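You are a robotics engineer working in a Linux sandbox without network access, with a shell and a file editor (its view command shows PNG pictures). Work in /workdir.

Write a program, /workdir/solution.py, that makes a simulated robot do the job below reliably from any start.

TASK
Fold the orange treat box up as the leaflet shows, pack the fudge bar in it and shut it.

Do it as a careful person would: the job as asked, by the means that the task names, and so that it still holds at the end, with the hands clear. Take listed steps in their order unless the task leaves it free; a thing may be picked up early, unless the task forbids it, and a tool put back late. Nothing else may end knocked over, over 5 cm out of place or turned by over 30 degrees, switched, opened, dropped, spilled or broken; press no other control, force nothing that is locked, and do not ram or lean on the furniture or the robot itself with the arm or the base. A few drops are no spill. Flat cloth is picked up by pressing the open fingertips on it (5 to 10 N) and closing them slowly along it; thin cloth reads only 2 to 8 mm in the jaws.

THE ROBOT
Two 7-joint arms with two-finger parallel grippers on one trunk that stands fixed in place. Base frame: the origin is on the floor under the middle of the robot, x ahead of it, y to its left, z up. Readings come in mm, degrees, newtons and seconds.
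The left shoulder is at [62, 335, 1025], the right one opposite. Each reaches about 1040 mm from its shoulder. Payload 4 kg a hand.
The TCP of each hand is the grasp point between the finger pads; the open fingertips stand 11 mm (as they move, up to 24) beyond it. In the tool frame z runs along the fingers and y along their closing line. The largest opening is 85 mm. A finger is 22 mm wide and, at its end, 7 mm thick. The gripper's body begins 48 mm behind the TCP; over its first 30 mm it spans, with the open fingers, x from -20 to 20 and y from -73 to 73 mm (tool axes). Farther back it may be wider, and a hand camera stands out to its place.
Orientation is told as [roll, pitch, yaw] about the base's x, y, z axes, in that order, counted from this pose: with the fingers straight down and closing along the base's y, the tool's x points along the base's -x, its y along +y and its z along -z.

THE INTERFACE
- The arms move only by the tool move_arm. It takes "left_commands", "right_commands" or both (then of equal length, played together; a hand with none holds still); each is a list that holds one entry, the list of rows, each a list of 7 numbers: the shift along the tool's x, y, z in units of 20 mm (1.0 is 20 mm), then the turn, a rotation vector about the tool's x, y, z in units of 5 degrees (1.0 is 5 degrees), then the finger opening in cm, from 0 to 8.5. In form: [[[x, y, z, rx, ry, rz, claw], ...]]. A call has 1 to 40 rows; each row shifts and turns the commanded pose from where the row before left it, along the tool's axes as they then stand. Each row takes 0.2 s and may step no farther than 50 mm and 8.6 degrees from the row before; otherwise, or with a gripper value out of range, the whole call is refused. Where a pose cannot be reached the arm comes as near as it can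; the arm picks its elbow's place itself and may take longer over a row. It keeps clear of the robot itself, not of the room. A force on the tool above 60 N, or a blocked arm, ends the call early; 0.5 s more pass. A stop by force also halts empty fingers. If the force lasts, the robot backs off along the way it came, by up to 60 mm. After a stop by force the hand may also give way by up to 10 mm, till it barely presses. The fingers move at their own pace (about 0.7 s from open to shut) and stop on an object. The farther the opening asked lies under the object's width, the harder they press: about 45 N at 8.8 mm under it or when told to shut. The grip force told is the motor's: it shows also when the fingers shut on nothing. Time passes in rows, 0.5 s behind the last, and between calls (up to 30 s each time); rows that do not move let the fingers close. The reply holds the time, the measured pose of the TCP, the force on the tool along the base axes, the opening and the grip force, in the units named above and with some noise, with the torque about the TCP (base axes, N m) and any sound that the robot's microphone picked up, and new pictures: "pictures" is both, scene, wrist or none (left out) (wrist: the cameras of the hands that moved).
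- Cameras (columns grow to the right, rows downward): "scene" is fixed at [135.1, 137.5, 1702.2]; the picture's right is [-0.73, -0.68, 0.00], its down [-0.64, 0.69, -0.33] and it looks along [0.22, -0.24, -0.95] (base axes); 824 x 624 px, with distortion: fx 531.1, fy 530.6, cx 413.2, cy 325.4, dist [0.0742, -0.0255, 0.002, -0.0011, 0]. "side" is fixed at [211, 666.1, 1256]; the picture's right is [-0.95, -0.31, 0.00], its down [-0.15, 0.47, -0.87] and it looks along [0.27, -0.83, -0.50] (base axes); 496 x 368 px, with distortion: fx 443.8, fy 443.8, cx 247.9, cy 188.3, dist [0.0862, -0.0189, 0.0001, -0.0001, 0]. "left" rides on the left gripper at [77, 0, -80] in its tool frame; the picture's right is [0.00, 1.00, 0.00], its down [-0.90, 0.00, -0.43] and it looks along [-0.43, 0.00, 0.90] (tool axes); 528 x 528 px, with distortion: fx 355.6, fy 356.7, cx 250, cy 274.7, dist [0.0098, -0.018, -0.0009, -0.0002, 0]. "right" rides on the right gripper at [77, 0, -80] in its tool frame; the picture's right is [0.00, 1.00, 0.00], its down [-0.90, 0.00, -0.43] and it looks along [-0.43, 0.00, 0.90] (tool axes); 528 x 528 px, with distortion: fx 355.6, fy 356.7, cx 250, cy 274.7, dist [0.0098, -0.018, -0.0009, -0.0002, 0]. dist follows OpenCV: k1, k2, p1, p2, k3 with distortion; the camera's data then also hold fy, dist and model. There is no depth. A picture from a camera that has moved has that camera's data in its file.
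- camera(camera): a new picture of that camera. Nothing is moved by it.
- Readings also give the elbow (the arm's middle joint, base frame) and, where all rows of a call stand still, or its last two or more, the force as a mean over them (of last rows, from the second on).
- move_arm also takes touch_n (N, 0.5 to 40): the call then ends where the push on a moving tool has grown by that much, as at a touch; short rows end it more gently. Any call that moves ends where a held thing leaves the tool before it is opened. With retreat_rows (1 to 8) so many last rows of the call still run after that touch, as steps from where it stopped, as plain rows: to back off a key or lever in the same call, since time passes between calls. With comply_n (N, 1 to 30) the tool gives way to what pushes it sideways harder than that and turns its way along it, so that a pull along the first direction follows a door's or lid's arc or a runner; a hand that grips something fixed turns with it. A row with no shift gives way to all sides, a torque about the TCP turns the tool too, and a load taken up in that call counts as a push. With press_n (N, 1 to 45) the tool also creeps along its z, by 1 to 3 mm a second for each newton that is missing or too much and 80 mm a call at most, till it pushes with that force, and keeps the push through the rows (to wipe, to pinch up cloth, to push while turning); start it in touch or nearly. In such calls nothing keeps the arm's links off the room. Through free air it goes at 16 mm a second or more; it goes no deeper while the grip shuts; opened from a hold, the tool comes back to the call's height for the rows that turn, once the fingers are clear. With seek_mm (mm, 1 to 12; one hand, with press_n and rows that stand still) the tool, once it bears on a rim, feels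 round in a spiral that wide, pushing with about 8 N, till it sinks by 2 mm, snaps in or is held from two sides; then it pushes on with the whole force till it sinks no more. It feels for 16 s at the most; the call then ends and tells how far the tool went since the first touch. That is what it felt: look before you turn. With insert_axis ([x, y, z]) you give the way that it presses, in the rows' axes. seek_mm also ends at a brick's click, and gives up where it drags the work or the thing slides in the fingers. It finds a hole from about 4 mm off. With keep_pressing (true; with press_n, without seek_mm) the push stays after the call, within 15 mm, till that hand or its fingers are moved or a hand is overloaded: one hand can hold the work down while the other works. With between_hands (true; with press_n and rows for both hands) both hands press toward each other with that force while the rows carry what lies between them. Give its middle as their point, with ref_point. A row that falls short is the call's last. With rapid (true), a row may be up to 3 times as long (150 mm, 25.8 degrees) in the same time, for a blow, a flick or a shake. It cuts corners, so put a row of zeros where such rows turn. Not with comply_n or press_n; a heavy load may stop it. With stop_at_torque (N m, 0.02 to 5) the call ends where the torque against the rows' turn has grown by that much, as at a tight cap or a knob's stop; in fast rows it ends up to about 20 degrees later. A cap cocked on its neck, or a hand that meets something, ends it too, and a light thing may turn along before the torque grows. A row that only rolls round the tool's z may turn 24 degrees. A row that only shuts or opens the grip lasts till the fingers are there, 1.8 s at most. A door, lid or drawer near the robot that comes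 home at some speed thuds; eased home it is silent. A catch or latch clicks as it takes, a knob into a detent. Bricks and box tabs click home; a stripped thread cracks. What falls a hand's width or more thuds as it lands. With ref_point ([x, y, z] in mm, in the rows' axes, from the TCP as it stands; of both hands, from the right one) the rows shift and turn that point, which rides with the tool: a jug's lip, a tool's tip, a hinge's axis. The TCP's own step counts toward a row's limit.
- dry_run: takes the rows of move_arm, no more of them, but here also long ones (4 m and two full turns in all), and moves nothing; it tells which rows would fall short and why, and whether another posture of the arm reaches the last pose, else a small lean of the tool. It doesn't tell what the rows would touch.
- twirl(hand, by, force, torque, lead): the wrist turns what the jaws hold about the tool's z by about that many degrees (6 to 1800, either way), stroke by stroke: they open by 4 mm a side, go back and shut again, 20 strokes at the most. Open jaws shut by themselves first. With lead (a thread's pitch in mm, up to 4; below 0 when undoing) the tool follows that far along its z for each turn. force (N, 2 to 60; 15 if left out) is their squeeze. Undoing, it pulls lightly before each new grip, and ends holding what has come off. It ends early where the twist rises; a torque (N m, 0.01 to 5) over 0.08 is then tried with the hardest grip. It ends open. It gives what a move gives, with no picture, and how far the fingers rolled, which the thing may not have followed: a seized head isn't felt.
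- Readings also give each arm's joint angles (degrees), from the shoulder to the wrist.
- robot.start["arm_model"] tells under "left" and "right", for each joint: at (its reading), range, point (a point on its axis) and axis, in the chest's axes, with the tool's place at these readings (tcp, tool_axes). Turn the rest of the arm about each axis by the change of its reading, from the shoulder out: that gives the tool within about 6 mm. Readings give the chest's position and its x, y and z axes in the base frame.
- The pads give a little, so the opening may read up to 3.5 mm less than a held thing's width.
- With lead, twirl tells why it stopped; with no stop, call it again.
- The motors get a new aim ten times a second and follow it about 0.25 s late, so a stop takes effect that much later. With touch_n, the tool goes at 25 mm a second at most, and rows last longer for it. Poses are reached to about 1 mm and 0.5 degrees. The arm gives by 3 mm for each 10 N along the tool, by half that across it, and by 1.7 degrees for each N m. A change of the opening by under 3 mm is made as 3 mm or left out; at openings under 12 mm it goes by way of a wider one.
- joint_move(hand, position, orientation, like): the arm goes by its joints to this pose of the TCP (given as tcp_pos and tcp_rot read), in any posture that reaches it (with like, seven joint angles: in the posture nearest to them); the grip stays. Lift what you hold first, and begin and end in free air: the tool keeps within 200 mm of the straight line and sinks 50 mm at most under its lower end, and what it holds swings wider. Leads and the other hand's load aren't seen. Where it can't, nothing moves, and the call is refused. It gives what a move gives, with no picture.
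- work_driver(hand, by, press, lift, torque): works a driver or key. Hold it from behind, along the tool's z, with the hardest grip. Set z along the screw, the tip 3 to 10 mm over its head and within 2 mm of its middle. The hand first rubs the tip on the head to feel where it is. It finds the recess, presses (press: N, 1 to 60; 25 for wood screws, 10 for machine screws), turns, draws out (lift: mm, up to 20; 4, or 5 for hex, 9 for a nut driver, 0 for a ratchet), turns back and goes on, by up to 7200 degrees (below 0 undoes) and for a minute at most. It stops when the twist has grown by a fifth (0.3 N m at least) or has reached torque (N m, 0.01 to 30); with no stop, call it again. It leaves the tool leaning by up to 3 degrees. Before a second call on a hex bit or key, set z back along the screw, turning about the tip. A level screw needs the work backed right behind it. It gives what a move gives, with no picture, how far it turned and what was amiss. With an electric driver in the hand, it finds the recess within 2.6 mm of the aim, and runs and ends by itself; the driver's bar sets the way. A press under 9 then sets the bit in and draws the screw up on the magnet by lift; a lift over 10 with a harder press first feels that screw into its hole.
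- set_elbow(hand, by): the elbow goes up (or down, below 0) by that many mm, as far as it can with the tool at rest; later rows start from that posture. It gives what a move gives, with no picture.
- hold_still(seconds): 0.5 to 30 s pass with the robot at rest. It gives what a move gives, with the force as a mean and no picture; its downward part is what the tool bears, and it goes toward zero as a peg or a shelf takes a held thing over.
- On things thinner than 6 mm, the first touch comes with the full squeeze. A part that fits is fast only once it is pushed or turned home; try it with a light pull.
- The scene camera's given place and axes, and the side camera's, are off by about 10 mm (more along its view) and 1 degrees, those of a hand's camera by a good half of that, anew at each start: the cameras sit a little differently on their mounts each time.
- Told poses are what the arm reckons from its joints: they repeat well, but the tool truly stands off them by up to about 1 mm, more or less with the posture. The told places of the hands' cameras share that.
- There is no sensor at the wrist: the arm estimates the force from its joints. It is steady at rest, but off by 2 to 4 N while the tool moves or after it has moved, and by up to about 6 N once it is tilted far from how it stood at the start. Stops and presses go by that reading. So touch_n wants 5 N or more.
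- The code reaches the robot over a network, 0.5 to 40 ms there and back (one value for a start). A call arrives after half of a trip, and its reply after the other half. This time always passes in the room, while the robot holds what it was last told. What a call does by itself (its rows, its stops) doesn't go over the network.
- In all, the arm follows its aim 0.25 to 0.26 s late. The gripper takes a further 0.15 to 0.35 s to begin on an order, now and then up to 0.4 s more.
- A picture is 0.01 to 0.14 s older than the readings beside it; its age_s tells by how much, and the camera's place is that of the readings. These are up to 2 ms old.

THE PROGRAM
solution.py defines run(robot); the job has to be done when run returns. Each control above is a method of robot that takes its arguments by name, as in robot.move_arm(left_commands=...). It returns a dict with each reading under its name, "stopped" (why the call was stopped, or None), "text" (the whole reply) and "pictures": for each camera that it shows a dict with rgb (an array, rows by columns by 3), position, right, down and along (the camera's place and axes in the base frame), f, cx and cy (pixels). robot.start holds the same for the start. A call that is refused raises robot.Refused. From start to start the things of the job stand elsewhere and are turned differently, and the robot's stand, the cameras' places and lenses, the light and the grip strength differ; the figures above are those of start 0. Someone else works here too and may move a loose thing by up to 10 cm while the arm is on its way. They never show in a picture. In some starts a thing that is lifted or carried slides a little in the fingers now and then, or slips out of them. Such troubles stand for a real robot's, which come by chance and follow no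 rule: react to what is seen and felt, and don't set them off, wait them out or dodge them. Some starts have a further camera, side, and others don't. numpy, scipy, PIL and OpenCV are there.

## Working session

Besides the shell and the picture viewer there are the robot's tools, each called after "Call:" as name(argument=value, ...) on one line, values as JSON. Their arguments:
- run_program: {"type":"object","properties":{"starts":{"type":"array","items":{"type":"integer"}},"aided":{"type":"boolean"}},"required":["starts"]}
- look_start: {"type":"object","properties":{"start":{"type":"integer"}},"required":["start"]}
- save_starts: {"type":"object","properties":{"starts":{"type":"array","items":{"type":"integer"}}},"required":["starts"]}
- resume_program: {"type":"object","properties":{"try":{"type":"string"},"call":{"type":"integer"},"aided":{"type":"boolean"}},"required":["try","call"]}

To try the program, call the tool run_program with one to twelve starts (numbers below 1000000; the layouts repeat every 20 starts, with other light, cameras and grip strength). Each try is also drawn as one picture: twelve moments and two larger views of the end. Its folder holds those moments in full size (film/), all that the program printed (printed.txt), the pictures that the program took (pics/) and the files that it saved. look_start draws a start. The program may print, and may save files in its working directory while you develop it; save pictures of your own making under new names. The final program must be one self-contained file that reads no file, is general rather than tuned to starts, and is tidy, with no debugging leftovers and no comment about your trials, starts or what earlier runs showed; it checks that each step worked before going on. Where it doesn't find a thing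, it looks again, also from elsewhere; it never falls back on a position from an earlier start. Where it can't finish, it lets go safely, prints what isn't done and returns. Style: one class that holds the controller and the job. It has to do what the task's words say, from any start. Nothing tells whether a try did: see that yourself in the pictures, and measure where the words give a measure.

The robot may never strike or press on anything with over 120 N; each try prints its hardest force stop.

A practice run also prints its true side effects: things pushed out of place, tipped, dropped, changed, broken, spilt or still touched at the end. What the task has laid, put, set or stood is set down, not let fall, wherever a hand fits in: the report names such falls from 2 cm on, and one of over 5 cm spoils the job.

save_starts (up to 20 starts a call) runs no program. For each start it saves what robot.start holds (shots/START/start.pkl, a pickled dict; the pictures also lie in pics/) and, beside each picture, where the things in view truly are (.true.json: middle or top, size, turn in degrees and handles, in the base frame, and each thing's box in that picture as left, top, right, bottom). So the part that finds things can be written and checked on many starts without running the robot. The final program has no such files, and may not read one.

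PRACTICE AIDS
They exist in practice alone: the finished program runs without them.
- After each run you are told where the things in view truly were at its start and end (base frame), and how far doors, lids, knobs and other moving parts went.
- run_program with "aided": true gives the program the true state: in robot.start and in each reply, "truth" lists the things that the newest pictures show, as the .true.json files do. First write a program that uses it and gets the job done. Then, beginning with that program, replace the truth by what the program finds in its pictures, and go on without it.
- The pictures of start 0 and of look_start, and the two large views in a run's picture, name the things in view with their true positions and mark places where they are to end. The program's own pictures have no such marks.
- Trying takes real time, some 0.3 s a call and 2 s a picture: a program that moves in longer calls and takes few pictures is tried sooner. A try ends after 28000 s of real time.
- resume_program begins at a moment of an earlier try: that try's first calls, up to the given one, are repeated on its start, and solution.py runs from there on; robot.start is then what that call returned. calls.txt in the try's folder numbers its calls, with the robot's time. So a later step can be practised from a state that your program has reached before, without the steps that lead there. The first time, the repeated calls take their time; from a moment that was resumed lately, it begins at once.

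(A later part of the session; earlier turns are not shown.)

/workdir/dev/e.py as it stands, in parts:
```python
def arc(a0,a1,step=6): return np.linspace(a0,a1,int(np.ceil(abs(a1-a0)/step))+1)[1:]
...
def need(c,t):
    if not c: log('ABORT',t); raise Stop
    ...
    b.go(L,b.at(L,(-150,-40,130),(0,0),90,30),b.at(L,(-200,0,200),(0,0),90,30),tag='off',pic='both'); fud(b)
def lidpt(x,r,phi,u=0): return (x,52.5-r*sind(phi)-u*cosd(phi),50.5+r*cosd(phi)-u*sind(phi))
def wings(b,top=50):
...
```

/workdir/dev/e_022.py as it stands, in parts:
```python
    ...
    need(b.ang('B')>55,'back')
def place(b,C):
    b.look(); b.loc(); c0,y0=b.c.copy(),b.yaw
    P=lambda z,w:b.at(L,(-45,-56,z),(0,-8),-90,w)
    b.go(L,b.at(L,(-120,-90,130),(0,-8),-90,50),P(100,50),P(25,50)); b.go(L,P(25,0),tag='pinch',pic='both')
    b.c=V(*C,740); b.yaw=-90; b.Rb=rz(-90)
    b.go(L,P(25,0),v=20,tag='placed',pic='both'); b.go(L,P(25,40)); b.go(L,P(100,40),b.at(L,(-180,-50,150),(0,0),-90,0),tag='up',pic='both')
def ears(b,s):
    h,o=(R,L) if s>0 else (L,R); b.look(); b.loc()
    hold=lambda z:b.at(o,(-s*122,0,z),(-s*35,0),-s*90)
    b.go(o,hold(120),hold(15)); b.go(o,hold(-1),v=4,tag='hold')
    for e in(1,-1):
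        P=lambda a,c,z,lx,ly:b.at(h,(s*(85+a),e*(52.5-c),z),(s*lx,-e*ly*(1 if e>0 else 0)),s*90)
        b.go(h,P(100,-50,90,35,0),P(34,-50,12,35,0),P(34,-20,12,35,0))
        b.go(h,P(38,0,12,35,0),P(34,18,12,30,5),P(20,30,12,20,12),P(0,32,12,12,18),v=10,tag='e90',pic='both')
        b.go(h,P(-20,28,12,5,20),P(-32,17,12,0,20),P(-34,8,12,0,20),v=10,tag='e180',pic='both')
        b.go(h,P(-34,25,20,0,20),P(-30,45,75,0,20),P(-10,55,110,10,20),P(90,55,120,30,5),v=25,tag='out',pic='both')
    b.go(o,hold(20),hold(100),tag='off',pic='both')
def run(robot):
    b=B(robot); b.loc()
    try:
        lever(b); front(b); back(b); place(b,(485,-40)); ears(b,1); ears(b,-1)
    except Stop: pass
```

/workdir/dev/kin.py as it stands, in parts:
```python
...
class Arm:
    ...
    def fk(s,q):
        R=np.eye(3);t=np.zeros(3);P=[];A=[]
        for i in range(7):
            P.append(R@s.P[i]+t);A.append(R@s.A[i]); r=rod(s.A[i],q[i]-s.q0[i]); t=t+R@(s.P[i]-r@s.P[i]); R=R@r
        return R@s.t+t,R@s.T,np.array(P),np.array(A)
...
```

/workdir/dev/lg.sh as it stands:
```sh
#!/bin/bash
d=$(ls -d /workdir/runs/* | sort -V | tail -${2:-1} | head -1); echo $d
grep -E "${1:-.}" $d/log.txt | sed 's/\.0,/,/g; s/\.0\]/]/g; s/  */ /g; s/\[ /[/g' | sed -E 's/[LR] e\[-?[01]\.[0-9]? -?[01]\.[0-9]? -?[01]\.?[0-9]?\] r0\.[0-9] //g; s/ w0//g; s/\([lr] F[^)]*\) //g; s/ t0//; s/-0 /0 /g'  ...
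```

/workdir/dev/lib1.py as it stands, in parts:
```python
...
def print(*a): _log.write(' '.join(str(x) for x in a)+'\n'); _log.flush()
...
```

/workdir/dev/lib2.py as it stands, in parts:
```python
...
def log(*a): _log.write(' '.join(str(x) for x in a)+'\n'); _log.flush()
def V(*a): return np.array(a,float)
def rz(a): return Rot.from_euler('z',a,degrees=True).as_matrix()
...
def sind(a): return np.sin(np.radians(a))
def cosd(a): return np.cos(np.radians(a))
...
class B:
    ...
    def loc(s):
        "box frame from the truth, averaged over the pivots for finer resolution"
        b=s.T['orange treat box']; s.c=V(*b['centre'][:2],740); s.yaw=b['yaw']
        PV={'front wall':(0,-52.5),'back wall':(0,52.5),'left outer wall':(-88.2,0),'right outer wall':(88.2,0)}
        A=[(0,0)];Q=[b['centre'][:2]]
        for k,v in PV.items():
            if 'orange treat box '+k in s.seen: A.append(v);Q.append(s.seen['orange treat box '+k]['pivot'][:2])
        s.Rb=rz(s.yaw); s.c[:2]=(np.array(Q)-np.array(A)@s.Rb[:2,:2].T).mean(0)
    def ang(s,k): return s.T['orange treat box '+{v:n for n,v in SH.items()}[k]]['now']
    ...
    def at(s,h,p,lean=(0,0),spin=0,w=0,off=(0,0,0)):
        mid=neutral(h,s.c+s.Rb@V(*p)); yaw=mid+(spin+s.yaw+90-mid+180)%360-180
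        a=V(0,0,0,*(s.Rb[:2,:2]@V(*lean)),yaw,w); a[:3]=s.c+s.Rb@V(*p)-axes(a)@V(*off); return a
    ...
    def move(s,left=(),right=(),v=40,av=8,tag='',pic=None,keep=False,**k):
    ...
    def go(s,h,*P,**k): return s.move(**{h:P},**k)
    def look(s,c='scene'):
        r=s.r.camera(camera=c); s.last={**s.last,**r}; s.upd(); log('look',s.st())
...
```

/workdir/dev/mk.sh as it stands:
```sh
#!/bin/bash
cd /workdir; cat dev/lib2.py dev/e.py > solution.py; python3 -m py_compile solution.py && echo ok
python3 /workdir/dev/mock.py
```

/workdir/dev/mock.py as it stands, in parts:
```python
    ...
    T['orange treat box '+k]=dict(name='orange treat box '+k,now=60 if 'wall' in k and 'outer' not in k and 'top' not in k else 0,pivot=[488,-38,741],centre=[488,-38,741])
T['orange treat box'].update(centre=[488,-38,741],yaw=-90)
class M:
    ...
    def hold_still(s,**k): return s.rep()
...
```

Call:
resume_program(try="035_start1", call=135, aided=true)

```text
start 1: the program ran to its end; ended at 380 s after 33 calls; force stops 0; side effects: none; picture: runs/036_start1/film.png
truly, at the start (base frame, mm): orange treat box middle [427.0, -17.0, 741.0], turned -173.0 degrees; fudge bar middle [330.0, 290.0, 751.0], turned 151.0 degrees; orange treat box inside top [427.0, -21.0, 743.0], turned -173.0 degrees; orange treat box back wall middle [436.0, -94.0, 741.0], turned to -0.0 degrees (shut 90.0, open 0.0); orange treat box lid middle [446.0, -168.0, 741.0], turned to -0.0 degrees (shut 90.0, open 0.0); orange treat box left back ear middle [543.0, -79.0, 741.0], turned to 0.0 degrees (shut 90.0, open 0.0); orange treat box left lid wing middle [540.0, -158.0, 741.0], turned to 0.0 degrees (shut 90.0, open 0.0); orange treat box right back ear middle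 [330.0, -106.0, 741.0], turned to 0.0 degrees (shut 90.0, open 0.0); orange treat box right lid wing middle [352.0, -181.0, 741.0], turned to 0.0 degrees (shut 90.0, open 0.0); orange treat box tuck flap middle [454.0, -240.0, 741.0], turned to -0.0 degrees (shut 90.0, open 0.0); orange treat box left outer wall middle [539.0, -3.0, 741.0], turned to -0.0 degrees (shut 90.0, open 0.0); orange treat box left front ear middle [524.0, 71.0, 741.0], turned to -0.0 degrees (shut 90.0, open 0.0); orange treat box right outer wall middle [315.0, -31.0, 741.0], turned to -0.0 degrees (shut 90.0, open 0.0); orange treat box front wall middle [417.0, 59.0, 741.0], turned to 0.0 degrees (shut 90.0, open 0.0); orange treat box left wall top middle [567.0, 0.0, 741.0], turned to 0.0 degrees (shut 90.0, open 0.0); orange treat box right wall top middle [287.0, -35.0, 741.0], turned to -0.0 degrees (shut 90.0, open 0.0)
truly, at the end (base frame, mm): orange treat box middle [528.0, -20.0, 741.0], turned -66.0 degrees; fudge bar middle [520.0, -23.0, 754.0], turned 113.0 degrees; orange treat box inside top [532.0, -18.0, 743.0], turned -66.0 degrees; orange treat box left lid wing middle [506.0, 66.0, 830.0], turned to 55.8 degrees (shut 90.0, open 0.0); orange treat box left wall top middle [493.0, 58.0, 790.0], turned to 91.1 degrees (shut 90.0, open 0.0); orange treat box tuck flap middle [534.0, -17.0, 902.0], turned to -31.5 degrees (shut 90.0, open 0.0); orange treat box left outer wall middle [492.0, 61.0, 766.0], turned to 89.4 degrees (shut 90.0, open 0.0); orange treat box right lid wing middle [577.0, -93.0, 830.0], turned to 55.3 degrees (shut 90.0, open 0.0); orange treat box left inner wall middle [494.0, 55.0, 766.0], turned to 88.0 degrees (shut 90.0, open 0.0); orange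 treat box lid middle [554.0, -8.0, 836.0], turned to 26.2 degrees (shut 90.0, open 0.0); orange treat box right wall top middle [563.0, -97.0, 790.0], turned to 92.3 degrees (shut 90.0, open 0.0); orange treat box right outer wall middle [565.0, -100.0, 766.0], turned to 89.4 degrees (shut 90.0, open 0.0); orange treat box right inner wall middle [562.0, -94.0, 766.0], turned to 86.9 degrees (shut 90.0, open 0.0); orange treat box back wall middle [575.0, 2.0, 766.0], turned to 91.2 degrees (shut 90.0, open 0.0); orange treat box front wall middle [480.0, -41.0, 766.0], turned to 89.5 degrees (shut 90.0, open 0.0); box leaflet middle [788.0, 31.0, 873.0], turned -95.0 degrees
truly, parts that move: orange treat box back wall turns from 90 (shut) to 0 (open) degrees: -0 at the start, -0 to 91.6 on the way, 91.2 at the end; orange treat box lid turns from 90 (shut) to 0 (open) degrees: -0 at the start, -1.4 to 47.9 on the way, 26.2 at the end; orange treat box left back ear turns from 90 (shut) to 0 (open) degrees: 0 at the start, 0 to 89.4 on the way, 89.4 at the end; orange treat box left lid wing turns from 90 (shut) to 0 (open) degrees: 0 at the start, -0.1 to 95.8 on the way, 55.8 at the end; orange treat box right back ear turns from 90 (shut) to 0 (open) degrees: 0 at the start, 0 to 89.8 on the way, 89.5 at the end; orange treat box right lid wing turns from 90 (shut) to 0 (open) degrees: 0 at the start, 0 to 95.9 on the way, 55.3 at the end; orange treat box tuck flap turns from 90 (shut) to 0 (open) degrees: -0 at the start, -70.2 to 1.2 on the way, -31.5 at the end; orange treat box left outer wall turns from 90 (shut) to 0 (open) degrees: -0 at the start, -0 to 90.6 on the way, 89.4 at the end
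```

```bash
cd /workdir; dev/lg.sh . 1 260 | sed 's/[lr][fb]e=[0-9]* //g; s/[LR][OTI]=[0-9]* //g'
```

```text
/workdir/runs/036_start1
left [486.4 48. 842.9 -5.8 0.3 0.1 0. ] [19.3 37.3 -25.5 93.7 24.7 49.6 124.7]
right [485. -121.4 845. -6. 0. -0.1 0. ] [2.4 36.3 -38.9 101.4 34.3 49. 122.5]
1 F[0 0 -1] F[1 0 0] | 
2 F[1 1 0] w81 F[-1 1 2] w29 | 
look box[0 0 1] 0 F=89 RI=87
3 J[9 25 1 138 -1 18 22] F[1 -1 0] w71 | 
4 down J[9 31 1 139 -1 10 22] F[1 0 0] w71 | box[0 0 1] 0 F=89 B=89 RI=87
5 grip J[9 30 1 139 -1 11 22] F[0 0 0] w46 | box[0 0 1] 0 F=89 B=89 RI=87
46.2 3.1
6 lift F[1 1 -2] w46 | box[0 0 1] 0 F=89 B=89 RI=87
fudge [-326.3 -159.6 114. ] -119.0 0
7 over F[0 1 -2] w46 | box[0 0 1] 0 F=89 B=89 RI=87
fudge [-0.3 -17.6 103. ] -180.0 7
8 z50 F[0 0 -2] w46 | box[0 0 1] 0 F=89 B=89 RI=87
fudge [0.7 -11.6 52. ] -180.0 7
9 z35 F[1 1 -1] w46 | box[0 0 1] 0 F=89 B=89 RI=87
fudge [0.7 -10.6 37. ] -180.0 7
10 z28 F[0 2 -2] w46 | box[0 0 1] 0 F=89 B=89 RI=87
fudge [0.7 -9.6 30. ] -180.0 7
11 z22 F[1 1 -1] w46 | box[0 0 1] 0 F=89 B=89 RI=87
fudge [0.7 -8.6 24. ] -180.0 7
12 open F[1 1 0] w53 | box[0 0 1] 0 F=89 B=89 RI=87
13 up F[0 1 -1] w53 | box[0 0 1] 0 F=89 B=89 RI=87
fudge [0.7 -7.6 14. ] -180.0 0
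14 off F[0 1 -1] w30 | box[0 0 1] 0 F=89 RI=87
fudge [0.7 -7.6 14. ] -180.0 0
look box[0 0 1] 0 F=89 RI=87
15 F[1 0 0] w30 F[1 0 -1] w29 | 
16 in L e[-1.4 -0.8 0. ] r0.3 F[0 2 0] w30 F[1 1 1] w29 GAP10 | box[0 0 1] 0 F=89 B=89 RI=87
17 pinch F[-1 2 0] w3 F[1 1 1] w3 GAP10 | box[0 -1 2] 0 F=89 B=89 RI=87
18 fold F[-1 2 0] w3 F[2 -1 -1] w3 GAP11 | box[1 -1 2] 0 B=90 lw=45 rw=45
19 fold F[3 0 -1] w3 F[-1 -1 0] w3 | box[0 1 2] 0 B=90 lw=95 rw=96
20 pitch F[4 1 0] w3 J[54 27 23 120 15 14 -55] R e[0. 0.7 1. ] r0.5 F[0 1 2] w3 | box[0 2 2] 0 t1 F=89 B=92 lid=23 lw=95 rw=96
21 pitch F[3 3 0] w3 J[84 40 52 135 12 -13 -66] F[1 0 0] w3 | box[0 2 2] 0 F=89 B=92 lid=38 lw=95 rw=96
22 pitch J[40 48 -30 128 109 67 -166] F[2 2 0] w3 J[92 55 56 142 0 -28 -69] R e[0. -0.3 1. ] r0.6 F[1 2 2] w3 | box[0 1 2] 0 F=89 B=92 lid=48 lw=95 rw=96
23 relR J[95 48 53 144 -15 -25 -54] F[1 1 0] w10 | box[0 1 2] 0 F=89 B=92 lid=48 lw=96 rw=87
24 J[68 38 16 145 -48 -44 -17] R e[52.2 -51.6 -12. ] r58.7 F[1 2 -1] w10 RESYNC | right hand out of reach, approached as far as the arm can: row 1 (row 1: joint 4 at its end (1 is at the shoulder); short by 22.0 mm and 0.0 degrees)
25 onlid R e[3.4 -2.4 1.5] r0.2 F[7 -7 0] | box[-11 34 7] 22 t3 F=89 B=92 lid=47 lw=86 rw=87 tuck=-70
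26 relL J[42 44 -32 130 104 68 -166] F[0 2 -2] w10 | box[-17 38 1] 25 F=90 lid=25 lw=56 rw=55 tuck=-34
27 away L e[0.4 -1.2 1. ] r0.3 F[1 0 0] | box[-17 38 1] 25 F=90 B=91 lid=25 lw=56 rw=55 tuck=-34
28 lid F[1 -1 1] | box[-17 38 1] 25 F=90 B=91 lid=25 lw=56 rw=55 tuck=-34
29 lid F[1 0 1] | box[-17 38 1] 25 F=90 B=91 lid=27 lw=56 rw=55 tuck=-32
30 rel F[2 0 -1] | box[-16 38 1] 24 F=90 B=91 lid=26 lw=56 rw=55 tuck=-32
31 off R e[0.2 -0.3 -0. ] r0.2 F[0 1 0] | box[-16 38 1] 24 F=90 B=91 lid=26 lw=56 rw=55 tuck=-32
```

View /workdir/runs/036_start1/film.png

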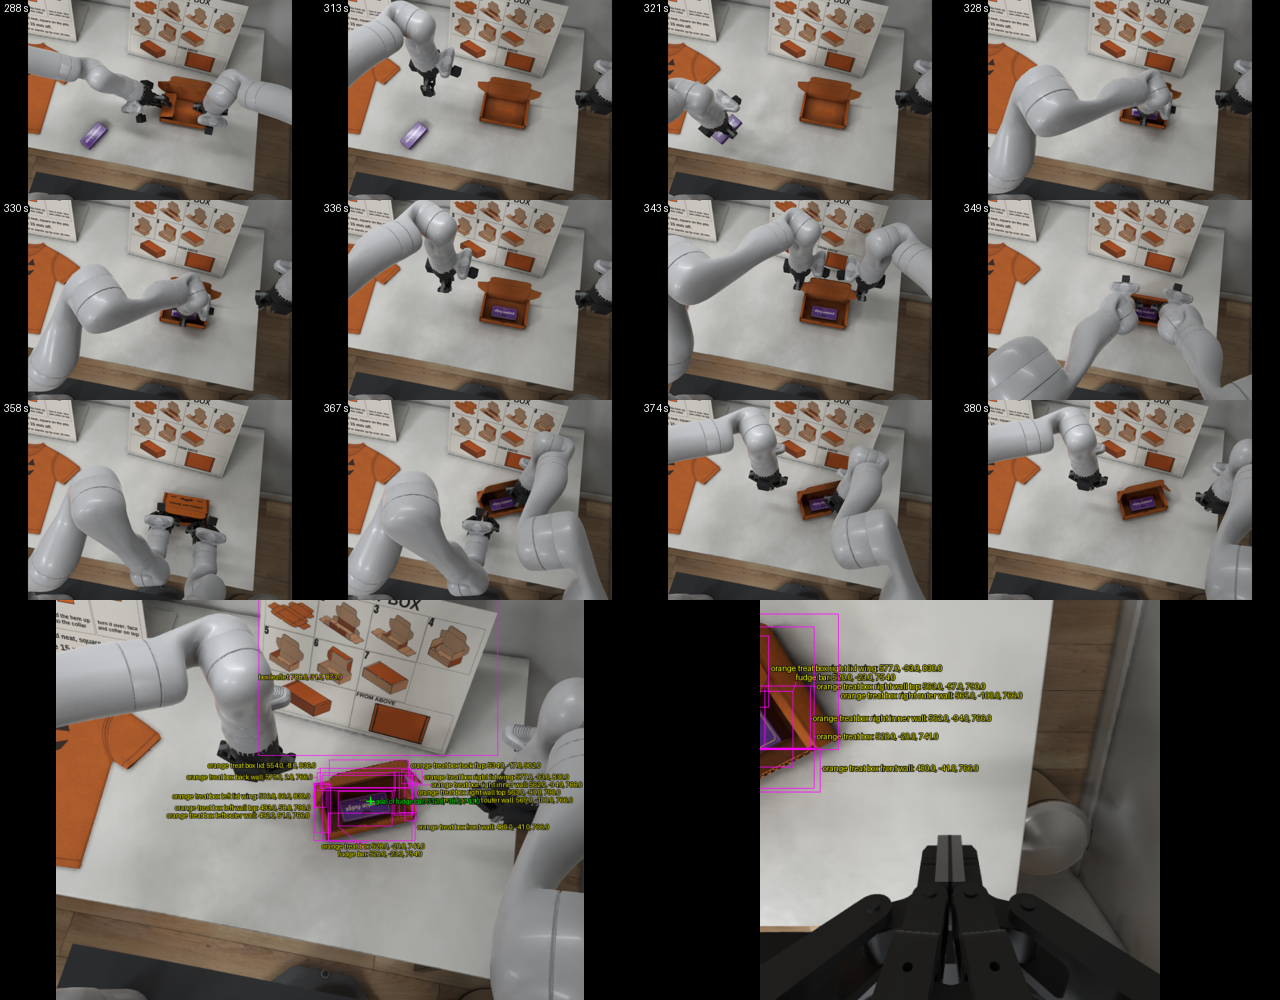

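```bash
cd /workdir
cat runs/036_start1/calls.txt | tail -36 | head -40 | tr '\n' ';'; python3 - <<'E'
import sys; sys.path.insert(0,'dev')
from kin import *
a=Arm('right'); t,T,P,A=a.fk(a.q0); print(np.round(P),np.round(A,2),np.degrees(a.lim).round(),(P-t)@T,sep='\n')
for j4 in(90,110,120,130,135,140,145):
    q=np.radians([0,20,0,j4,0,60,0]); t,T,P,A=a.fk(q); print(j4,np.linalg.norm(P[5]-P[1]).round())
E
```

```text
133 303.9 s move_arm;134 304.9 s move_arm;135 306.5 s move_arm;136 307.9 s move_arm;137 313.4 s move_arm;138 313.4 s camera;139 316.2 s move_arm;140 317.6 s move_arm;141 319.5 s move_arm;142 321.2 s move_arm;143 325.2 s move_arm;144 327.9 s move_arm;145 328.8 s move_arm;146 329.6 s move_arm;147 330.3 s move_arm;148 331.9 s move_arm;149 333.6 s move_arm;150 335.7 s move_arm;151 335.8 s camera;152 339.9 s move_arm;153 341.2 s move_arm;154 343.4 s move_arm;155 345.3 s move_arm;156 347.7 s move_arm;157 349.5 s move_arm;158 354.0 s move_arm;159 355.0 s move_arm;160 357.8 s move_arm;161 360.1 s move_arm;162 364.4 s move_arm;163 367.3 s move_arm;164 371.2 s move_arm;165 372.6 s move_arm;166 373.9 s move_arm;167 378.0 s move_arm;168 380.3 s move_arm;[[  60. -330.  897.]
 [  62. -335. 1025.]
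 [ 191. -283. 1183.]
 [ 320. -221. 1337.]
 [ 478. -354. 1307.]
 [ 557. -423. 1294.]
 [ 557. -423. 1126.]]
[[ 0.    0.    1.  ]
 [-0.42  0.91  0.  ]
 [-0.6  -0.27 -0.75]
 [ 0.47  0.64 -0.61]
 [-0.74  0.66  0.13]
 [ 0.66  0.75  0.  ]
 [-0.    0.    1.  ]]
[[-175.  175.]
 [-126.  126.]
 [-175.  175.]
 [   2.  145.]
 [-175.  175.]
 [-117.  117.]
 [-175.  175.]]
[[ 4.9756049e+02  9.3199500e+01  8.7452250e+01]
 [ 4.9524591e+02  8.8299060e+01 -4.0945770e+01]
 [ 3.6619324e+02  1.4017328e+02 -1.9892976e+02]
 [ 2.3694199e+02  2.0204746e+02 -3.5311357e+02]
 [ 7.8995620e+01  6.9315860e+01 -3.2287137e+02]
 [ 1.2147000e-01 -9.9920000e-02 -3.0950036e+02]
 [-2.7800000e-02  2.0000000e-05 -1.4200009e+02]]
90 525.0
110 431.0
120 379.0
130 325.0
135 298.0
140 271.0
145 243.0
```

```bash
cd /workdir; python3 - <<'E'
s=open('dev/e.py').read()
i=s.index('def lidpt'); 
s=s[:i]+'''def place(b,C):
    b.look(); b.loc(); c0,y0=b.c.copy(),b.yaw
    P=lambda z,w:b.at(L,(-45,-53,z),(0,-8),90,w)
    b.go(L,b.at(L,(-120,-90,130),(0,-8),90,20),P(100,20),P(35,20)); b.go(L,P(35,0),tag='pinch',pic='both')
    b.c=V(*C,740); b.yaw=-90; b.Rb=rz(-90)
    b.go(L,P(35,0),v=20,tag='placed',pic='both'); b.go(L,*[P(35,20)]*4); b.go(L,P(100,20),b.at(L,(-200,-50,200),(0,0),90,30),tag='up',pic='both')
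def lidpt(x,r,phi,u=0): return (x,52.5-r*sind(phi)-u*cosd(phi),50.5+r*cosd(phi)-u*sind(phi))
def J(b): log('   J',*[np.round(b.last[h+'_joint angles']).astype(int) for h in H])
def wings(b,top=45):
    b.look(); b.loc(); p0=b.ang('B')+b.ang('lid')-90
    W=lambda s,a,phi,w,r=67,out=0,un=0,u=30:b.at(R if s>0 else L,lidpt(s*(77+out),r,phi),(0,un-phi),-s*(90+a),w,(u,0,0))
    both=lambda P,**k:b.move([W(-1,*p) for p in P],[W(1,*p) for p in P],**k)
    both([(0,p0,30,170,60),(0,p0,30,120,10)]); both([(0,p0,30,67)],v=15,tag='in',pic='both'); J(b)
    both([(0,p0,0)]*5,tag='pinch',pic='both')
    both([(a,p0,0) for a in arc(0,95,7)],tag='fold',pic='both'); J(b)
    for a0,a1 in((p0,25),(25,top)): both([(95,p,0) for p in arc(a0,a1,5)],tag='pitch',pic='both'); J(b)
    def leave(s):
        h=R if s>0 else L
        b.go(h,*[W(s,95,top,10)]*4,W(s,95,top,10,96,0,8,33),v=15,tag='rel',pic='both')
        b.go(h,W(s,90,top,10,96,65,15,33),b.at(h,(s*160,0,150),(0,0),180,0),tag='away',pic='both'); J(b); need('out of reach' not in b.last['text'],'reach')
    leave(1)
    D=lambda phi,dz=0,r=70:b.at(R,V(*lidpt(25,r,phi,-1.4))+V(0,0,dz),(8,8),180,0,(-11,0,0))
    b.go(R,b.at(R,(130,20,170),(8,8),180,0),D(top,60),D(top,8)); b.go(R,D(top,-1),v=4,tag='onlid',pic='both')
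    leave(-1)
    for a0,a1 in((top,70),(70,87)): b.go(R,*[D(p) for p in arc(a0,a1,5)],v=10,tag='lid',pic='both')
    b.go(R,D(87,25),D(87,100),v=8,tag='rel',pic='both'); b.go(R,b.at(R,(200,0,170),(0,0),180,0),tag='off',pic='both')
def run(robot):
    b=B(robot); b.loc()
    try: place(b,(490,0)); wings(b)
    except Stop: pass
'''
open('dev/e.py','w').write(s)
E
dev/mk.sh
```

```text
ok
mock ok 7 in GAP10 | 8 pinch GAP10 | 9 fold GAP11
```

Call:
resume_program(try="036_start1", call=150, aided=true)

```text
start 1: the program ran to its end; ended at 384 s after 23 calls; force stops 0; side effects: none; picture: runs/037_start1/film.png
truly, at the start (base frame, mm): orange treat box middle [427.0, -17.0, 741.0], turned -173.0 degrees; fudge bar middle [330.0, 290.0, 751.0], turned 151.0 degrees; orange treat box inside top [427.0, -21.0, 743.0], turned -173.0 degrees; orange treat box back wall middle [436.0, -94.0, 741.0], turned to -0.0 degrees (shut 90.0, open 0.0); orange treat box lid middle [446.0, -168.0, 741.0], turned to -0.0 degrees (shut 90.0, open 0.0); orange treat box left back ear middle [543.0, -79.0, 741.0], turned to 0.0 degrees (shut 90.0, open 0.0); orange treat box left lid wing middle [540.0, -158.0, 741.0], turned to 0.0 degrees (shut 90.0, open 0.0); orange treat box right back ear middle [330.0, -106.0, 741.0], turned to 0.0 degrees (shut 90.0, open 0.0); orange treat box right lid wing middle [352.0, -181.0, 741.0], turned to 0.0 degrees (shut 90.0, open 0.0); orange treat box tuck flap middle [454.0, -240.0, 741.0], turned to -0.0 degrees (shut 90.0, open 0.0); orange treat box left outer wall middle [539.0, -3.0, 741.0], turned to -0.0 degrees (shut 90.0, open 0.0); orange treat box left front ear middle [524.0, 71.0, 741.0],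 turned to -0.0 degrees (shut 90.0, open 0.0); orange treat box right outer wall middle [315.0, -31.0, 741.0], turned to -0.0 degrees (shut 90.0, open 0.0); orange treat box front wall middle [417.0, 59.0, 741.0], turned to 0.0 degrees (shut 90.0, open 0.0); orange treat box left wall top middle [567.0, 0.0, 741.0], turned to 0.0 degrees (shut 90.0, open 0.0); orange treat box right wall top middle [287.0, -35.0, 741.0], turned to -0.0 degrees (shut 90.0, open 0.0)
truly, at the end (base frame, mm): orange treat box middle [426.0, 3.0, 741.0], turned -100.0 degrees; fudge bar middle [422.0, 4.0, 754.0], turned 81.0 degrees; orange treat box inside top [430.0, 2.0, 743.0], turned -100.0 degrees; orange treat box left lid wing middle [457.0, 86.0, 832.0], turned to 54.8 degrees (shut 90.0, open 0.0); orange treat box left wall top middle [441.0, 87.0, 790.0], turned to 91.1 degrees (shut 90.0, open 0.0); orange treat box right lid wing middle [428.0, -86.0, 832.0], turned to 54.1 degrees (shut 90.0, open 0.0); orange treat box left outer wall middle [441.0, 90.0, 766.0], turned to 89.4 degrees (shut 90.0, open 0.0); orange treat box tuck flap middle [426.0, 2.0, 902.0], turned to 1.2 degrees (shut 90.0, open 0.0); orange treat box left inner wall middle [440.0, 83.0, 766.0], turned to 88.0 degrees (shut 90.0, open 0.0); orange treat box lid middle [456.0, -2.0, 837.0], turned to 23.3 degrees (shut 90.0, open 0.0); orange treat box right wall top middle [412.0, -81.0, 790.0], turned to 92.2 degrees (shut 90.0, open 0.0); orange treat box right outer wall middle [411.0, -85.0, 766.0], turned to 89.4 degrees (shut 90.0, open 0.0); orange treat box back wall middle [477.0, -6.0, 766.0], turned to 91.3 degrees (shut 90.0, open 0.0); orange treat box right inner wall middle [412.0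, -78.0, 766.0], turned to 86.9 degrees (shut 90.0, open 0.0); orange treat box front wall middle [374.0, 12.0, 766.0], turned to 89.5 degrees (shut 90.0, open 0.0); box leaflet middle [788.0, 31.0, 873.0], turned -95.0 degrees
truly, parts that move: orange treat box back wall turns from 90 (shut) to 0 (open) degrees: -0 at the start, -0 to 91.6 on the way, 91.3 at the end; orange treat box lid turns from 90 (shut) to 0 (open) degrees: -0 at the start, -1.5 to 42.7 on the way, 23.3 at the end; orange treat box left back ear turns from 90 (shut) to 0 (open) degrees: 0 at the start, 0 to 89.4 on the way, 89.4 at the end; orange treat box left lid wing turns from 90 (shut) to 0 (open) degrees: 0 at the start, 0 to 95.2 on the way, 54.8 at the end; orange treat box right back ear turns from 90 (shut) to 0 (open) degrees: 0 at the start, 0 to 89.4 on the way, 89.4 at the end; orange treat box right lid wing turns from 90 (shut) to 0 (open) degrees: 0 at the start, -0.2 to 95 on the way, 54.1 at the end; orange treat box tuck flap turns from 90 (shut) to 0 (open) degrees: -0 at the start, -0 to 1.2 on the way, 1.2 at the end; orange treat box left outer wall turns from 90 (shut) to 0 (open) degrees: -0 at the start, -0 to 89.4 on the way, 89.4 at the end
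```

```bash
cd /workdir; cat > dev/l2.sh <<'E'
#!/bin/bash
/workdir/dev/lg.sh "${1:-.}" ${2:-1} 300 | sed 's/[lr][fb]e=[0-9]* *//g; s/[LR][OTI]=[0-9]* *//g; s/ F=[0-9]*//; s/ B=[0-9]*//' | grep -v '| *$' | cut -c1-200
E
chmod +x dev/l2.sh; dev/l2.sh
```

```text
/workdir/runs/037_start1
left [488.5 163.7 940.8 -0.2 -0.2 90. 30. ] [11.2 25.4 -14.8 90.3 7.2 65. 62.3]
right [490.2 -286.8 939.7 -0.1 -0.2 -180. 29. ] [3.5 21.3 -2.6 96. 0.9 62.6 -6.3]
look box[0 0 1] 0 
2 pinch L e[-0.2 0. -1. ] r0.5 F[0 1 -1] w3 | box[0 3 7] 0 t6 
3 placed F[1 1 0] w3 | box[0 3 8] 0 t6 
5 up F[2 0 1] w31 | box[-1 1 1] 1 
look box[-1 1 1] 1 
7 in F[1 0 0] w31 F[1 0 2] w29 GAP10 | box[0 0 1] 0 
 J [17 41 -13 80 9 62 58] [12 43 -22 78 16 64 55]
8 pinch F[1 0 1] w3 F[3 0 2] w3 GAP10 | box[0 -1 2] 0 
9 fold F[3 0 -1] w3 F[0 -1 1] w3 GAP11 | box[0 0 2] 0 lw=95 rw=95
 J [35 38 10 83 -8 61 -28] [30 39 2 82 -2 61 -31]
10 pitch J[62 30 28 116 7 18 -52] F[4 3 -1] w3 J[57 29 22 116 16 18 -58] F[-2 4 3] w3 | box[0 2 2] 0 t1 lid=22 lw=94 rw=95
 J [62 30 28 116 7 18 -52] [57 29 22 116 16 18 -58]
11 pitch J[73 39 24 132 -58 -27 -2] F[3 3 0] w3 J[93 49 56 134 10 -16 -73] R e[0.4 0.1 1. ] r0.5 F[-2 2 3] w3 | box[1 1 2] 0 lid=42 lw=95 rw=95
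 J [73 39 24 132 -58 -27 -2] [93 49 56 134 10 -16 -73]
12 rel J[90 36 52 131 15 -2 -70] F[2 2 -1] w10 | box[0 0 1] 0 lid=43 lw=95 rw=86
13 away F[0 0 -1] | box[0 0 1] 0 lid=43 lw=95 rw=86
 J [73 38 24 133 -58 -27 -3] [21 29 -1 94 0 57 -21]
15 onlid F[1 0 3] | box[0 0 1] 0 lid=43 lw=95 rw=86
16 rel J[82 32 38 130 -91 -10 34] F[0 1 -1] w10 | box[3 -8 1] 0 lid=38 lw=84 rw=84
17 away J[3 31 -29 95 -163 -58 142] F[1 1 0] | box[4 -10 1] 0 lid=37 lw=84 rw=84
 J [3 31 -29 95 -163 -58 142] [25 44 -5 78 -8 63 -23]
18 lid F[2 1 3] | box[0 -47 1] -9 lid=29 lw=55 rw=54
19 lid F[1 0 1] | box[-3 -65 1] -11 lid=24 lw=55 rw=54
20 rel F[1 -2 -1] | box[-3 -65 1] -11 lid=23 lw=55 rw=54
21 off F[-1 1 0] | box[-3 -65 1] -11 lid=23 lw=55 rw=54
```

```bash
cd /workdir
grep -n "" runs/037_start1/calls.txt | sed -n '150,166p' | tr '\n' ';'
python3 - <<'E'
s=open('dev/e.py').read()
i=s.index('def wings'); 
s=s[:i]+'''def Wp(b): return lambda s,a,phi,w,r=67,out=0,un=0,u=30:b.at(R if s>0 else L,lidpt(s*(77+out),r,phi),(0,un-phi),-s*(90+a),w,(u,0,0))
def wings(b,top=45):
    b.look(); b.loc(); p0=b.ang('B')+b.ang('lid')-90; W=Wp(b)
    both=lambda P,**k:b.move([W(-1,*p) for p in P],[W(1,*p) for p in P],**k)
    both([(0,p0,30,170,60),(0,p0,30,120,10)]); both([(0,p0,30,67)],v=15,tag='in',pic='both'); J(b)
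    both([(0,p0,0)]*5,tag='pinch',pic='both')
    both([(a,p0,0) for a in arc(0,95,7)],tag='fold',pic='both'); J(b)
    for a0,a1 in((p0,25),(25,top)): both([(95,p,0) for p in arc(a0,a1,5)],tag='pitch',pic='both'); J(b)
def lower(b,top=45):
    W=Wp(b)
    def leave(s):
        h=R if s>0 else L
        b.go(h,*[W(s,95,top,20)]*4,W(s,95,top,20,96,0,5,33),v=15,tag='rel',pic='both')
        b.go(h,W(s,90,top,20,96,70,12,33),b.at(h,(s*170,0,150),(0,0),180,20),tag='away',pic='both'); J(b); need('out of reach' not in b.last['text'],'reach')
    leave(1)
    def K(phi,dz=0,dy=0,w=20):
        _,y,z=lidpt(0,144.5,phi,-1.4); return b.at(R,(30,y-2+w/2+dy,z-(w-2)/np.tan(np.radians(phi))+dz),(8,0),90,w)
    b.go(R,b.at(R,(170,0,200),(8,0),90,20),K(top,50,-4),K(top,8,-4)); b.go(R,K(top,0,-2),K(top,-2),v=4,tag='hook',pic='both')
    leave(-1)
    for a0,a1 in((top,65),(65,87)): b.go(R,*[K(p) for p in arc(a0,a1,5)],v=12,tag='lid',pic='both')
    b.go(R,K(87,25),K(87,110),v=8,tag='rel',pic='both'); b.go(R,b.at(R,(200,0,170),(0,0),90,0),tag='off',pic='both')
def run(robot):
    b=B(robot); b.loc()
    try: lower(b)
    except Stop: pass
'''
open('dev/e.py','w').write(s)
E
dev/mk.sh
```

```text
150:150 335.7 s move_arm;151:151 335.8 s camera;152:152 338.1 s move_arm;153:153 339.3 s move_arm;154:154 340.2 s move_arm;155:155 342.0 s move_arm;156:156 344.5 s move_arm;157:157 344.6 s camera;158:158 348.7 s move_arm;159:159 350.0 s move_arm;160:160 352.2 s move_arm;161:161 355.5 s move_arm;162:162 357.3 s move_arm;163:163 361.4 s move_arm;164:164 363.7 s move_arm;165:165 366.6 s move_arm;166:166 368.6 s move_arm;ok
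mock ok 5 rel GAP-4
```

```bash
cd /workdir; sed -i 's/return b.at(R,(30,y-2+w\/2+dy,z-(w-2)\/np.tan(np.radians(phi))+dz),(8,0),90,w)/return b.at(R,(35,y-2+w\/2+dy,z-(w-2)\/np.tan(np.radians(phi))+dz),(15,0),90,w)/' dev/e.py; dev/mk.sh
```

```text
ok
mock ok 5 rel GAP10
```

Call:
resume_program(try="037_start1", call=163, aided=true)

```text
start 1: the program ran to its end; ended at 387 s after 11 calls; force stops 0; side effects: none; picture: runs/038_start1/film.png
truly, at the start (base frame, mm): orange treat box middle [427.0, -17.0, 741.0], turned -173.0 degrees; fudge bar middle [330.0, 290.0, 751.0], turned 151.0 degrees; orange treat box inside top [427.0, -21.0, 743.0], turned -173.0 degrees; orange treat box back wall middle [436.0, -94.0, 741.0], turned to -0.0 degrees (shut 90.0, open 0.0); orange treat box lid middle [446.0, -168.0, 741.0], turned to -0.0 degrees (shut 90.0, open 0.0); orange treat box left back ear middle [543.0, -79.0, 741.0], turned to 0.0 degrees (shut 90.0, open 0.0); orange treat box left lid wing middle [540.0, -158.0, 741.0], turned to 0.0 degrees (shut 90.0, open 0.0); orange treat box right back ear middle [330.0, -106.0, 741.0], turned to 0.0 degrees (shut 90.0, open 0.0); orange treat box right lid wing middle [352.0, -181.0, 741.0], turned to 0.0 degrees (shut 90.0, open 0.0); orange treat box tuck flap middle [454.0, -240.0, 741.0], turned to -0.0 degrees (shut 90.0, open 0.0); orange treat box left outer wall middle [539.0, -3.0, 741.0], turned to -0.0 degrees (shut 90.0, open 0.0); orange treat box left front ear middle [524.0, 71.0, 741.0], turned to -0.0 degrees (shut 90.0, open 0.0); orange treat box right outer wall middle [315.0, -31.0, 741.0], turned to -0.0 degrees (shut 90.0, open 0.0); orange treat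 box front wall middle [417.0, 59.0, 741.0], turned to 0.0 degrees (shut 90.0, open 0.0); orange treat box left wall top middle [567.0, 0.0, 741.0], turned to 0.0 degrees (shut 90.0, open 0.0); orange treat box right wall top middle [287.0, -35.0, 741.0], turned to -0.0 degrees (shut 90.0, open 0.0)
truly, at the end (base frame, mm): orange treat box middle [478.0, -2.0, 741.0], turned -90.0 degrees; fudge bar middle [470.0, -3.0, 754.0], turned 90.0 degrees; orange treat box left wall top middle [479.0, 83.0, 790.0], turned to 91.1 degrees (shut 90.0, open 0.0); orange treat box left lid wing middle [475.0, 75.0, 795.0], turned to 87.7 degrees (shut 90.0, open 0.0); orange treat box left outer wall middle [479.0, 86.0, 766.0], turned to 89.4 degrees (shut 90.0, open 0.0); orange treat box left inner wall middle [479.0, 79.0, 766.0], turned to 88.0 degrees (shut 90.0, open 0.0); orange treat box right wall top middle [477.0, -88.0, 790.0], turned to 92.2 degrees (shut 90.0, open 0.0); orange treat box right lid wing middle [474.0, -80.0, 795.0], turned to 87.7 degrees (shut 90.0, open 0.0); orange treat box tuck flap middle [419.0, -2.0, 843.0], turned to -12.3 degrees (shut 90.0, open 0.0); orange treat box right outer wall middle [477.0, -91.0, 766.0], turned to 89.4 degrees (shut 90.0, open 0.0); orange treat box lid middle [482.0, -2.0, 811.0], turned to 65.3 degrees (shut 90.0, open 0.0); orange treat box right inner wall middle [477.0, -84.0, 766.0], turned to 86.9 degrees (shut 90.0, open 0.0); orange treat box back wall middle [530.0, -3.0, 766.0], turned to 91.5 degrees (shut 90.0, open 0.0); orange treat box front wall middle [425.0, -2.0, 766.0], turned to 89.5 degrees (shut 90.0, open 0.0); box leaflet middle [788.0, 31.0, 873.0], turned -95.0 degrees
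truly, parts that move: orange treat box back wall turns from 90 (shut) to 0 (open) degrees: -0 at the start, -0 to 91.6 on the way, 91.5 at the end; orange treat box lid turns from 90 (shut) to 0 (open) degrees: -0 at the start, -1.5 to 88.2 on the way, 65.3 at the end; orange treat box left back ear turns from 90 (shut) to 0 (open) degrees: 0 at the start, 0 to 0 on the way, 0 at the end; orange treat box left lid wing turns from 90 (shut) to 0 (open) degrees: 0 at the start, 0 to 94.8 on the way, 87.7 at the end; orange treat box right back ear turns from 90 (shut) to 0 (open) degrees: 0 at the start, 0 to 0 on the way, 0 at the end; orange treat box right lid wing turns from 90 (shut) to 0 (open) degrees: 0 at the start, -0.2 to 95 on the way, 87.7 at the end; orange treat box tuck flap turns from 90 (shut) to 0 (open) degrees: -0 at the start, -29.3 to 3 on the way, -12.3 at the end; orange treat box left outer wall turns from 90 (shut) to 0 (open) degrees: -0 at the start, -0 to 89.4 on the way, 89.4 at the end
```

```bash
cd /workdir; dev/l2.sh
```

```text
/workdir/runs/038_start1
left [474.4 74.6 817.1 -45.3 -0.9 186. 3. ] [73. 38.7 23.8 132.5 -58.5 -27. -2.5]
right [476. -74.3 817.7 -44.6 -1. -183.8 3. ] [92.6 48.9 56.4 134.1 10.5 -15.7 -72.9]
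1 rel J[94 40 56 133 13 -6 -71] R e[0.6 0.3 -1. ] r0.5 F[2 1 0] w20 | box[-1 0 1] 1 lid=43 lw=95 rw=86
2 away R e[0.2 -1.4 -2.5] r0.2 F[0 0 1] w20 | box[-1 -1 1] 0 lid=43 lw=95 rw=86
 J [73 39 24 133 -59 -27 -3] [18 28 -3 95 2 56 -21]
4 hook R e[-1.1 -1.7 2. ] r0.4 F[2 -4 9] w22 | box[-1 0 1] 0 lid=43 lw=95 rw=86 tuck=3
5 rel J[81 33 34 132 -76 -14 18] F[-1 2 0] w20 | box[-1 3 1] 0 lid=46 lw=87 rw=87
6 away F[1 1 0] w20 | box[-1 3 1] 0 lid=46 lw=87 rw=87
 J [55 36 55 97 -32 65 8] [35 28 10 101 -25 46 -99]
7 lid R e[0.1 -0.7 -2. ] r0.8 F[1 2 3] w23 | box[1 -3 1] -1 lid=65 lw=88 rw=88 tuck=-12
8 lid R e[-0.4 1.2 2.4] r1.6 F[2 1 13] w24 | box[1 -5 1] -1 lid=88 lw=88 rw=88 tuck=-29
 benign stop rel 10 15
10 rel F[0 1 0] w20 F[0 1 -3] w20 | box[2 -14 1] -1 lid=65 lw=88 rw=88 tuck=-12
11 off F[2 0 0] | box[2 -14 1] -1 lid=65 lw=88 rw=88 tuck=-12
```

```bash
cd /workdir
python3 - <<'E'
s=open('dev/e.py').read()
i=s.index('    def K(phi'); 
s=s[:i]+'''    def K(phi,dz=0,gap=0):
        _,y,z=lidpt(0,122,phi,-1.4); w=23*sind(phi)+3+gap; return b.at(R,(35,y-w/2,z+dz+3),(15,0),90,w)
    b.go(R,b.at(R,(170,0,200),(8,0),90,20),K(top,50,6),K(top,8,6)); b.go(R,K(top,2,3),K(top,0,3),v=4,tag='hook',pic='both')
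    leave(-1)
    b.go(R,K(50,0,4),*[K(54,0,14)]*3,*[K(p,0,14) for p in arc(54,65,5)],v=12,tag='lid',pic='both')
    b.go(R,*[K(p,0,14) for p in arc(65,88,5)],v=12,tag='lid',pic='both')
    b.go(R,K(65,10,14),K(65,80,14),v=12,tag='rel',pic='both'); b.go(R,b.at(R,(200,-60,190),(0,0),180,50),b.at(R,(150,-100,190),(0,0),-90,50),tag='off',pic='both')
def tuckpt(phi,th,q=43,n=0):
    _,y,z=lidpt(0,101.6,phi); a=phi+th; return y-q*sind(a)+n*cosd(a),z+q*cosd(a)+n*sind(a)
def tuck(b):
    b.look(); b.loc()
    A=lambda y,z,l=10:b.at(L,(0,y,z),(0,l),180,50,(-11,0,0))
    F=lambda y,z,l=0:b.at(R,(0,y,z),(0,-l),0,50,(-11,0,0))
    ph=b.ang('B')+b.ang('lid')-90
    b.move([A(44,150),A(44,70)],[F(-90,180),F(*(V(*tuckpt(ph,0,30))+V(0,15)))])
    b.move([A(44,47)],[F(*tuckpt(p,0,30,1.4)) for p in arc(ph,90,6)],v=8,tag='flat',pic='both')
    C=lambda a,r=23:F(-54-r*cosd(a)-1*sind(a),52-r*sind(a)+1*cosd(a))
    for a0,a1 in((0,30),(30,55),(55,75)): b.go(R,*map(C,arc(a0,a1,8)),v=6,tag='crease',pic='both')
    b.go(R,F(-85,35),F(-105,45),v=10,tag='rel',pic='both')
    b.go(L,A(44,70),A(60,70,0),A(55,30,0),v=10,tag='back',pic='both')
    ph=b.ang('B')+b.ang('lid')-90; y,z=tuckpt(ph,b.ang('tuck')); log('tip',V(y,z))
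    b.go(R,F(y-10,z-10),F(y-3,z-10),v=10)
    for u in(.33,.66,1): b.go(R,F(y+(-47-y)*u,max(52,z-10+(62-z)*min(1,u*1.2))),v=5,tag='push',pic='both')
    b.go(R,F(-47,46,5),v=3,tag='stand',pic='both')
    ph=b.ang('B')+b.ang('lid')-90
    D=lambda p,dz=0:b.at(L,V(*lidpt(0,65,p,-1.4))+V(0,0,dz),(0,20),180,30,(-11,0,0))
    b.go(L,A(60,80,10),A(40,110,20),D(ph,15),v=20); b.go(L,*map(D,arc(ph,77,4)),v=4,tag='in',pic='both')
    b.go(R,F(-60,60,5),F(-100,120,5),v=15,tag='away',pic='both')
    b.go(L,*map(D,arc(77,95,4)),v=4,tag='home',pic='both')
    b.go(L,D(90,10),D(90,100),v=10,tag='rel',pic='both')
    b.move([b.at(L,(-200,0,200),(0,0),180,50)],[b.at(R,(200,-50,200),(0,0),-45,50)],tag='off',pic='both'); b.r.hold_still(seconds=10); b.look()
def run(robot):
    b=B(robot); b.loc()
    try: lower(b); tuck(b)
    except Stop: pass
'''
open('dev/e.py','w').write(s)
E
dev/mk.sh
```

```text
ok
mock ok 5 rel GAP15 | 11  GAP-86 | 13 flat GAP-85 | 19  GAP-87 | 20 push GAP-82 | 21 push GAP-81 | 22 push GAP-30 | 23 stand GAP11 | 26 in GAP-3 | 27 away GAP3
```

```bash
cd /workdir; sed -i 's/D=lambda p,dz=0:b.at(L,V(\*lidpt(0,65,p,-1.4))+V(0,0,dz),(0,20),180,30,(-11,0,0))/D=lambda p,dz=0:b.at(L,V(*lidpt(-20,65,p,-1.4))+V(0,0,dz),(-15,20),180,0,(-11,0,0))/' dev/e.py; sed -i "s/^T\['orange treat box'\].update/T['orange treat box back wall']['now']=91; T['orange treat box lid']['now']=float(os.environ.get('LID',0))\nT['orange treat box'].update/" dev/mock.py; LID=64 dev/mk.sh
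```

```text
ok
mock ok 5 rel GAP15 | 21 push GAP8 | 22 stand GAP11
```

Call:
resume_program(try="037_start1", call=163, aided=true)

```text
start 1: the program ran to its end; ended at 439 s after 31 calls; force stops 0; side effects: none; picture: runs/039_start1/film.png
truly, at the start (base frame, mm): orange treat box middle [427.0, -17.0, 741.0], turned -173.0 degrees; fudge bar middle [330.0, 290.0, 751.0], turned 151.0 degrees; orange treat box inside top [427.0, -21.0, 743.0], turned -173.0 degrees; orange treat box back wall middle [436.0, -94.0, 741.0], turned to -0.0 degrees (shut 90.0, open 0.0); orange treat box lid middle [446.0, -168.0, 741.0], turned to -0.0 degrees (shut 90.0, open 0.0); orange treat box left back ear middle [543.0, -79.0, 741.0], turned to 0.0 degrees (shut 90.0, open 0.0); orange treat box left lid wing middle [540.0, -158.0, 741.0], turned to 0.0 degrees (shut 90.0, open 0.0); orange treat box right back ear middle [330.0, -106.0, 741.0], turned to 0.0 degrees (shut 90.0, open 0.0); orange treat box right lid wing middle [352.0, -181.0, 741.0], turned to 0.0 degrees (shut 90.0, open 0.0); orange treat box tuck flap middle [454.0, -240.0, 741.0], turned to -0.0 degrees (shut 90.0, open 0.0); orange treat box left outer wall middle [539.0, -3.0, 741.0], turned to -0.0 degrees (shut 90.0, open 0.0); orange treat box left front ear middle [524.0, 71.0, 741.0], turned to -0.0 degrees (shut 90.0, open 0.0); orange treat box right outer wall middle [315.0, -31.0, 741.0], turned to -0.0 degrees (shut 90.0, open 0.0); orange treat box front wall middle [417.0, 59.0, 741.0], turned to 0.0 degrees (shut 90.0, open 0.0); orange treat box left wall top middle [567.0, 0.0, 741.0], turned to 0.0 degrees (shut 90.0, open 0.0); orange treat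 box right wall top middle [287.0, -35.0, 741.0], turned to -0.0 degrees (shut 90.0, open 0.0)
truly, at the end (base frame, mm): orange treat box middle [492.0, 3.0, 741.0], turned -89.0 degrees; fudge bar middle [483.0, 2.0, 754.0], turned 93.0 degrees; orange treat box left wall top middle [490.0, 88.0, 790.0], turned to 91.1 degrees (shut 90.0, open 0.0); orange treat box left lid wing middle [487.0, 81.0, 796.0], turned to 87.7 degrees (shut 90.0, open 0.0); orange treat box right lid wing middle [491.0, -75.0, 796.0], turned to 87.7 degrees (shut 90.0, open 0.0); orange treat box right wall top middle [494.0, -82.0, 790.0], turned to 91.8 degrees (shut 90.0, open 0.0); orange treat box left outer wall middle [490.0, 92.0, 766.0], turned to 89.4 degrees (shut 90.0, open 0.0); orange treat box left inner wall middle [490.0, 84.0, 766.0], turned to 88.1 degrees (shut 90.0, open 0.0); orange treat box right front ear middle [464.0, -83.0, 765.0], turned to 89.4 degrees (shut 90.0, open 0.0); orange treat box right outer wall middle [494.0, -85.0, 766.0], turned to 89.4 degrees (shut 90.0, open 0.0); orange treat box right inner wall middle [494.0, -78.0, 766.0], turned to 87.4 degrees (shut 90.0, open 0.0); orange treat box tuck flap middle [433.0, 1.0, 821.0], turned to 54.8 degrees (shut 90.0, open 0.0); orange treat box lid middle [497.0, 3.0, 811.0], turned to 65.9 degrees (shut 90.0, open 0.0); orange treat box front wall middle [439.0, 2.0, 766.0], turned to 89.0 degrees (shut 90.0, open 0.0); orange treat box back wall middle [544.0, 4.0, 766.0], turned to 90.3 degrees (shut 90.0, open 0.0); box leaflet middle [788.0, 31.0, 873.0], turned -95.0 degrees
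truly, parts that move: orange treat box back wall turns from 90 (shut) to 0 (open) degrees: -0 at the start, -0 to 91.7 on the way, 90.3 at the end; orange treat box lid turns from 90 (shut) to 0 (open) degrees: -0 at the start, -0 to 87.6 on the way, 65.9 at the end; orange treat box left back ear turns from 90 (shut) to 0 (open) degrees: 0 at the start, 0 to 89.4 on the way, 89.4 at the end; orange treat box left lid wing turns from 90 (shut) to 0 (open) degrees: 0 at the start, 0 to 94.6 on the way, 87.7 at the end; orange treat box right back ear turns from 90 (shut) to 0 (open) degrees: 0 at the start, 0 to 89.4 on the way, 89.4 at the end; orange treat box right lid wing turns from 90 (shut) to 0 (open) degrees: 0 at the start, 0 to 94.8 on the way, 87.7 at the end; orange treat box tuck flap turns from 90 (shut) to 0 (open) degrees: -0 at the start, -0 to 98.4 on the way, 54.8 at the end; orange treat box left outer wall turns from 90 (shut) to 0 (open) degrees: -0 at the start, -0 to 89.4 on the way, 89.4 at the end
```

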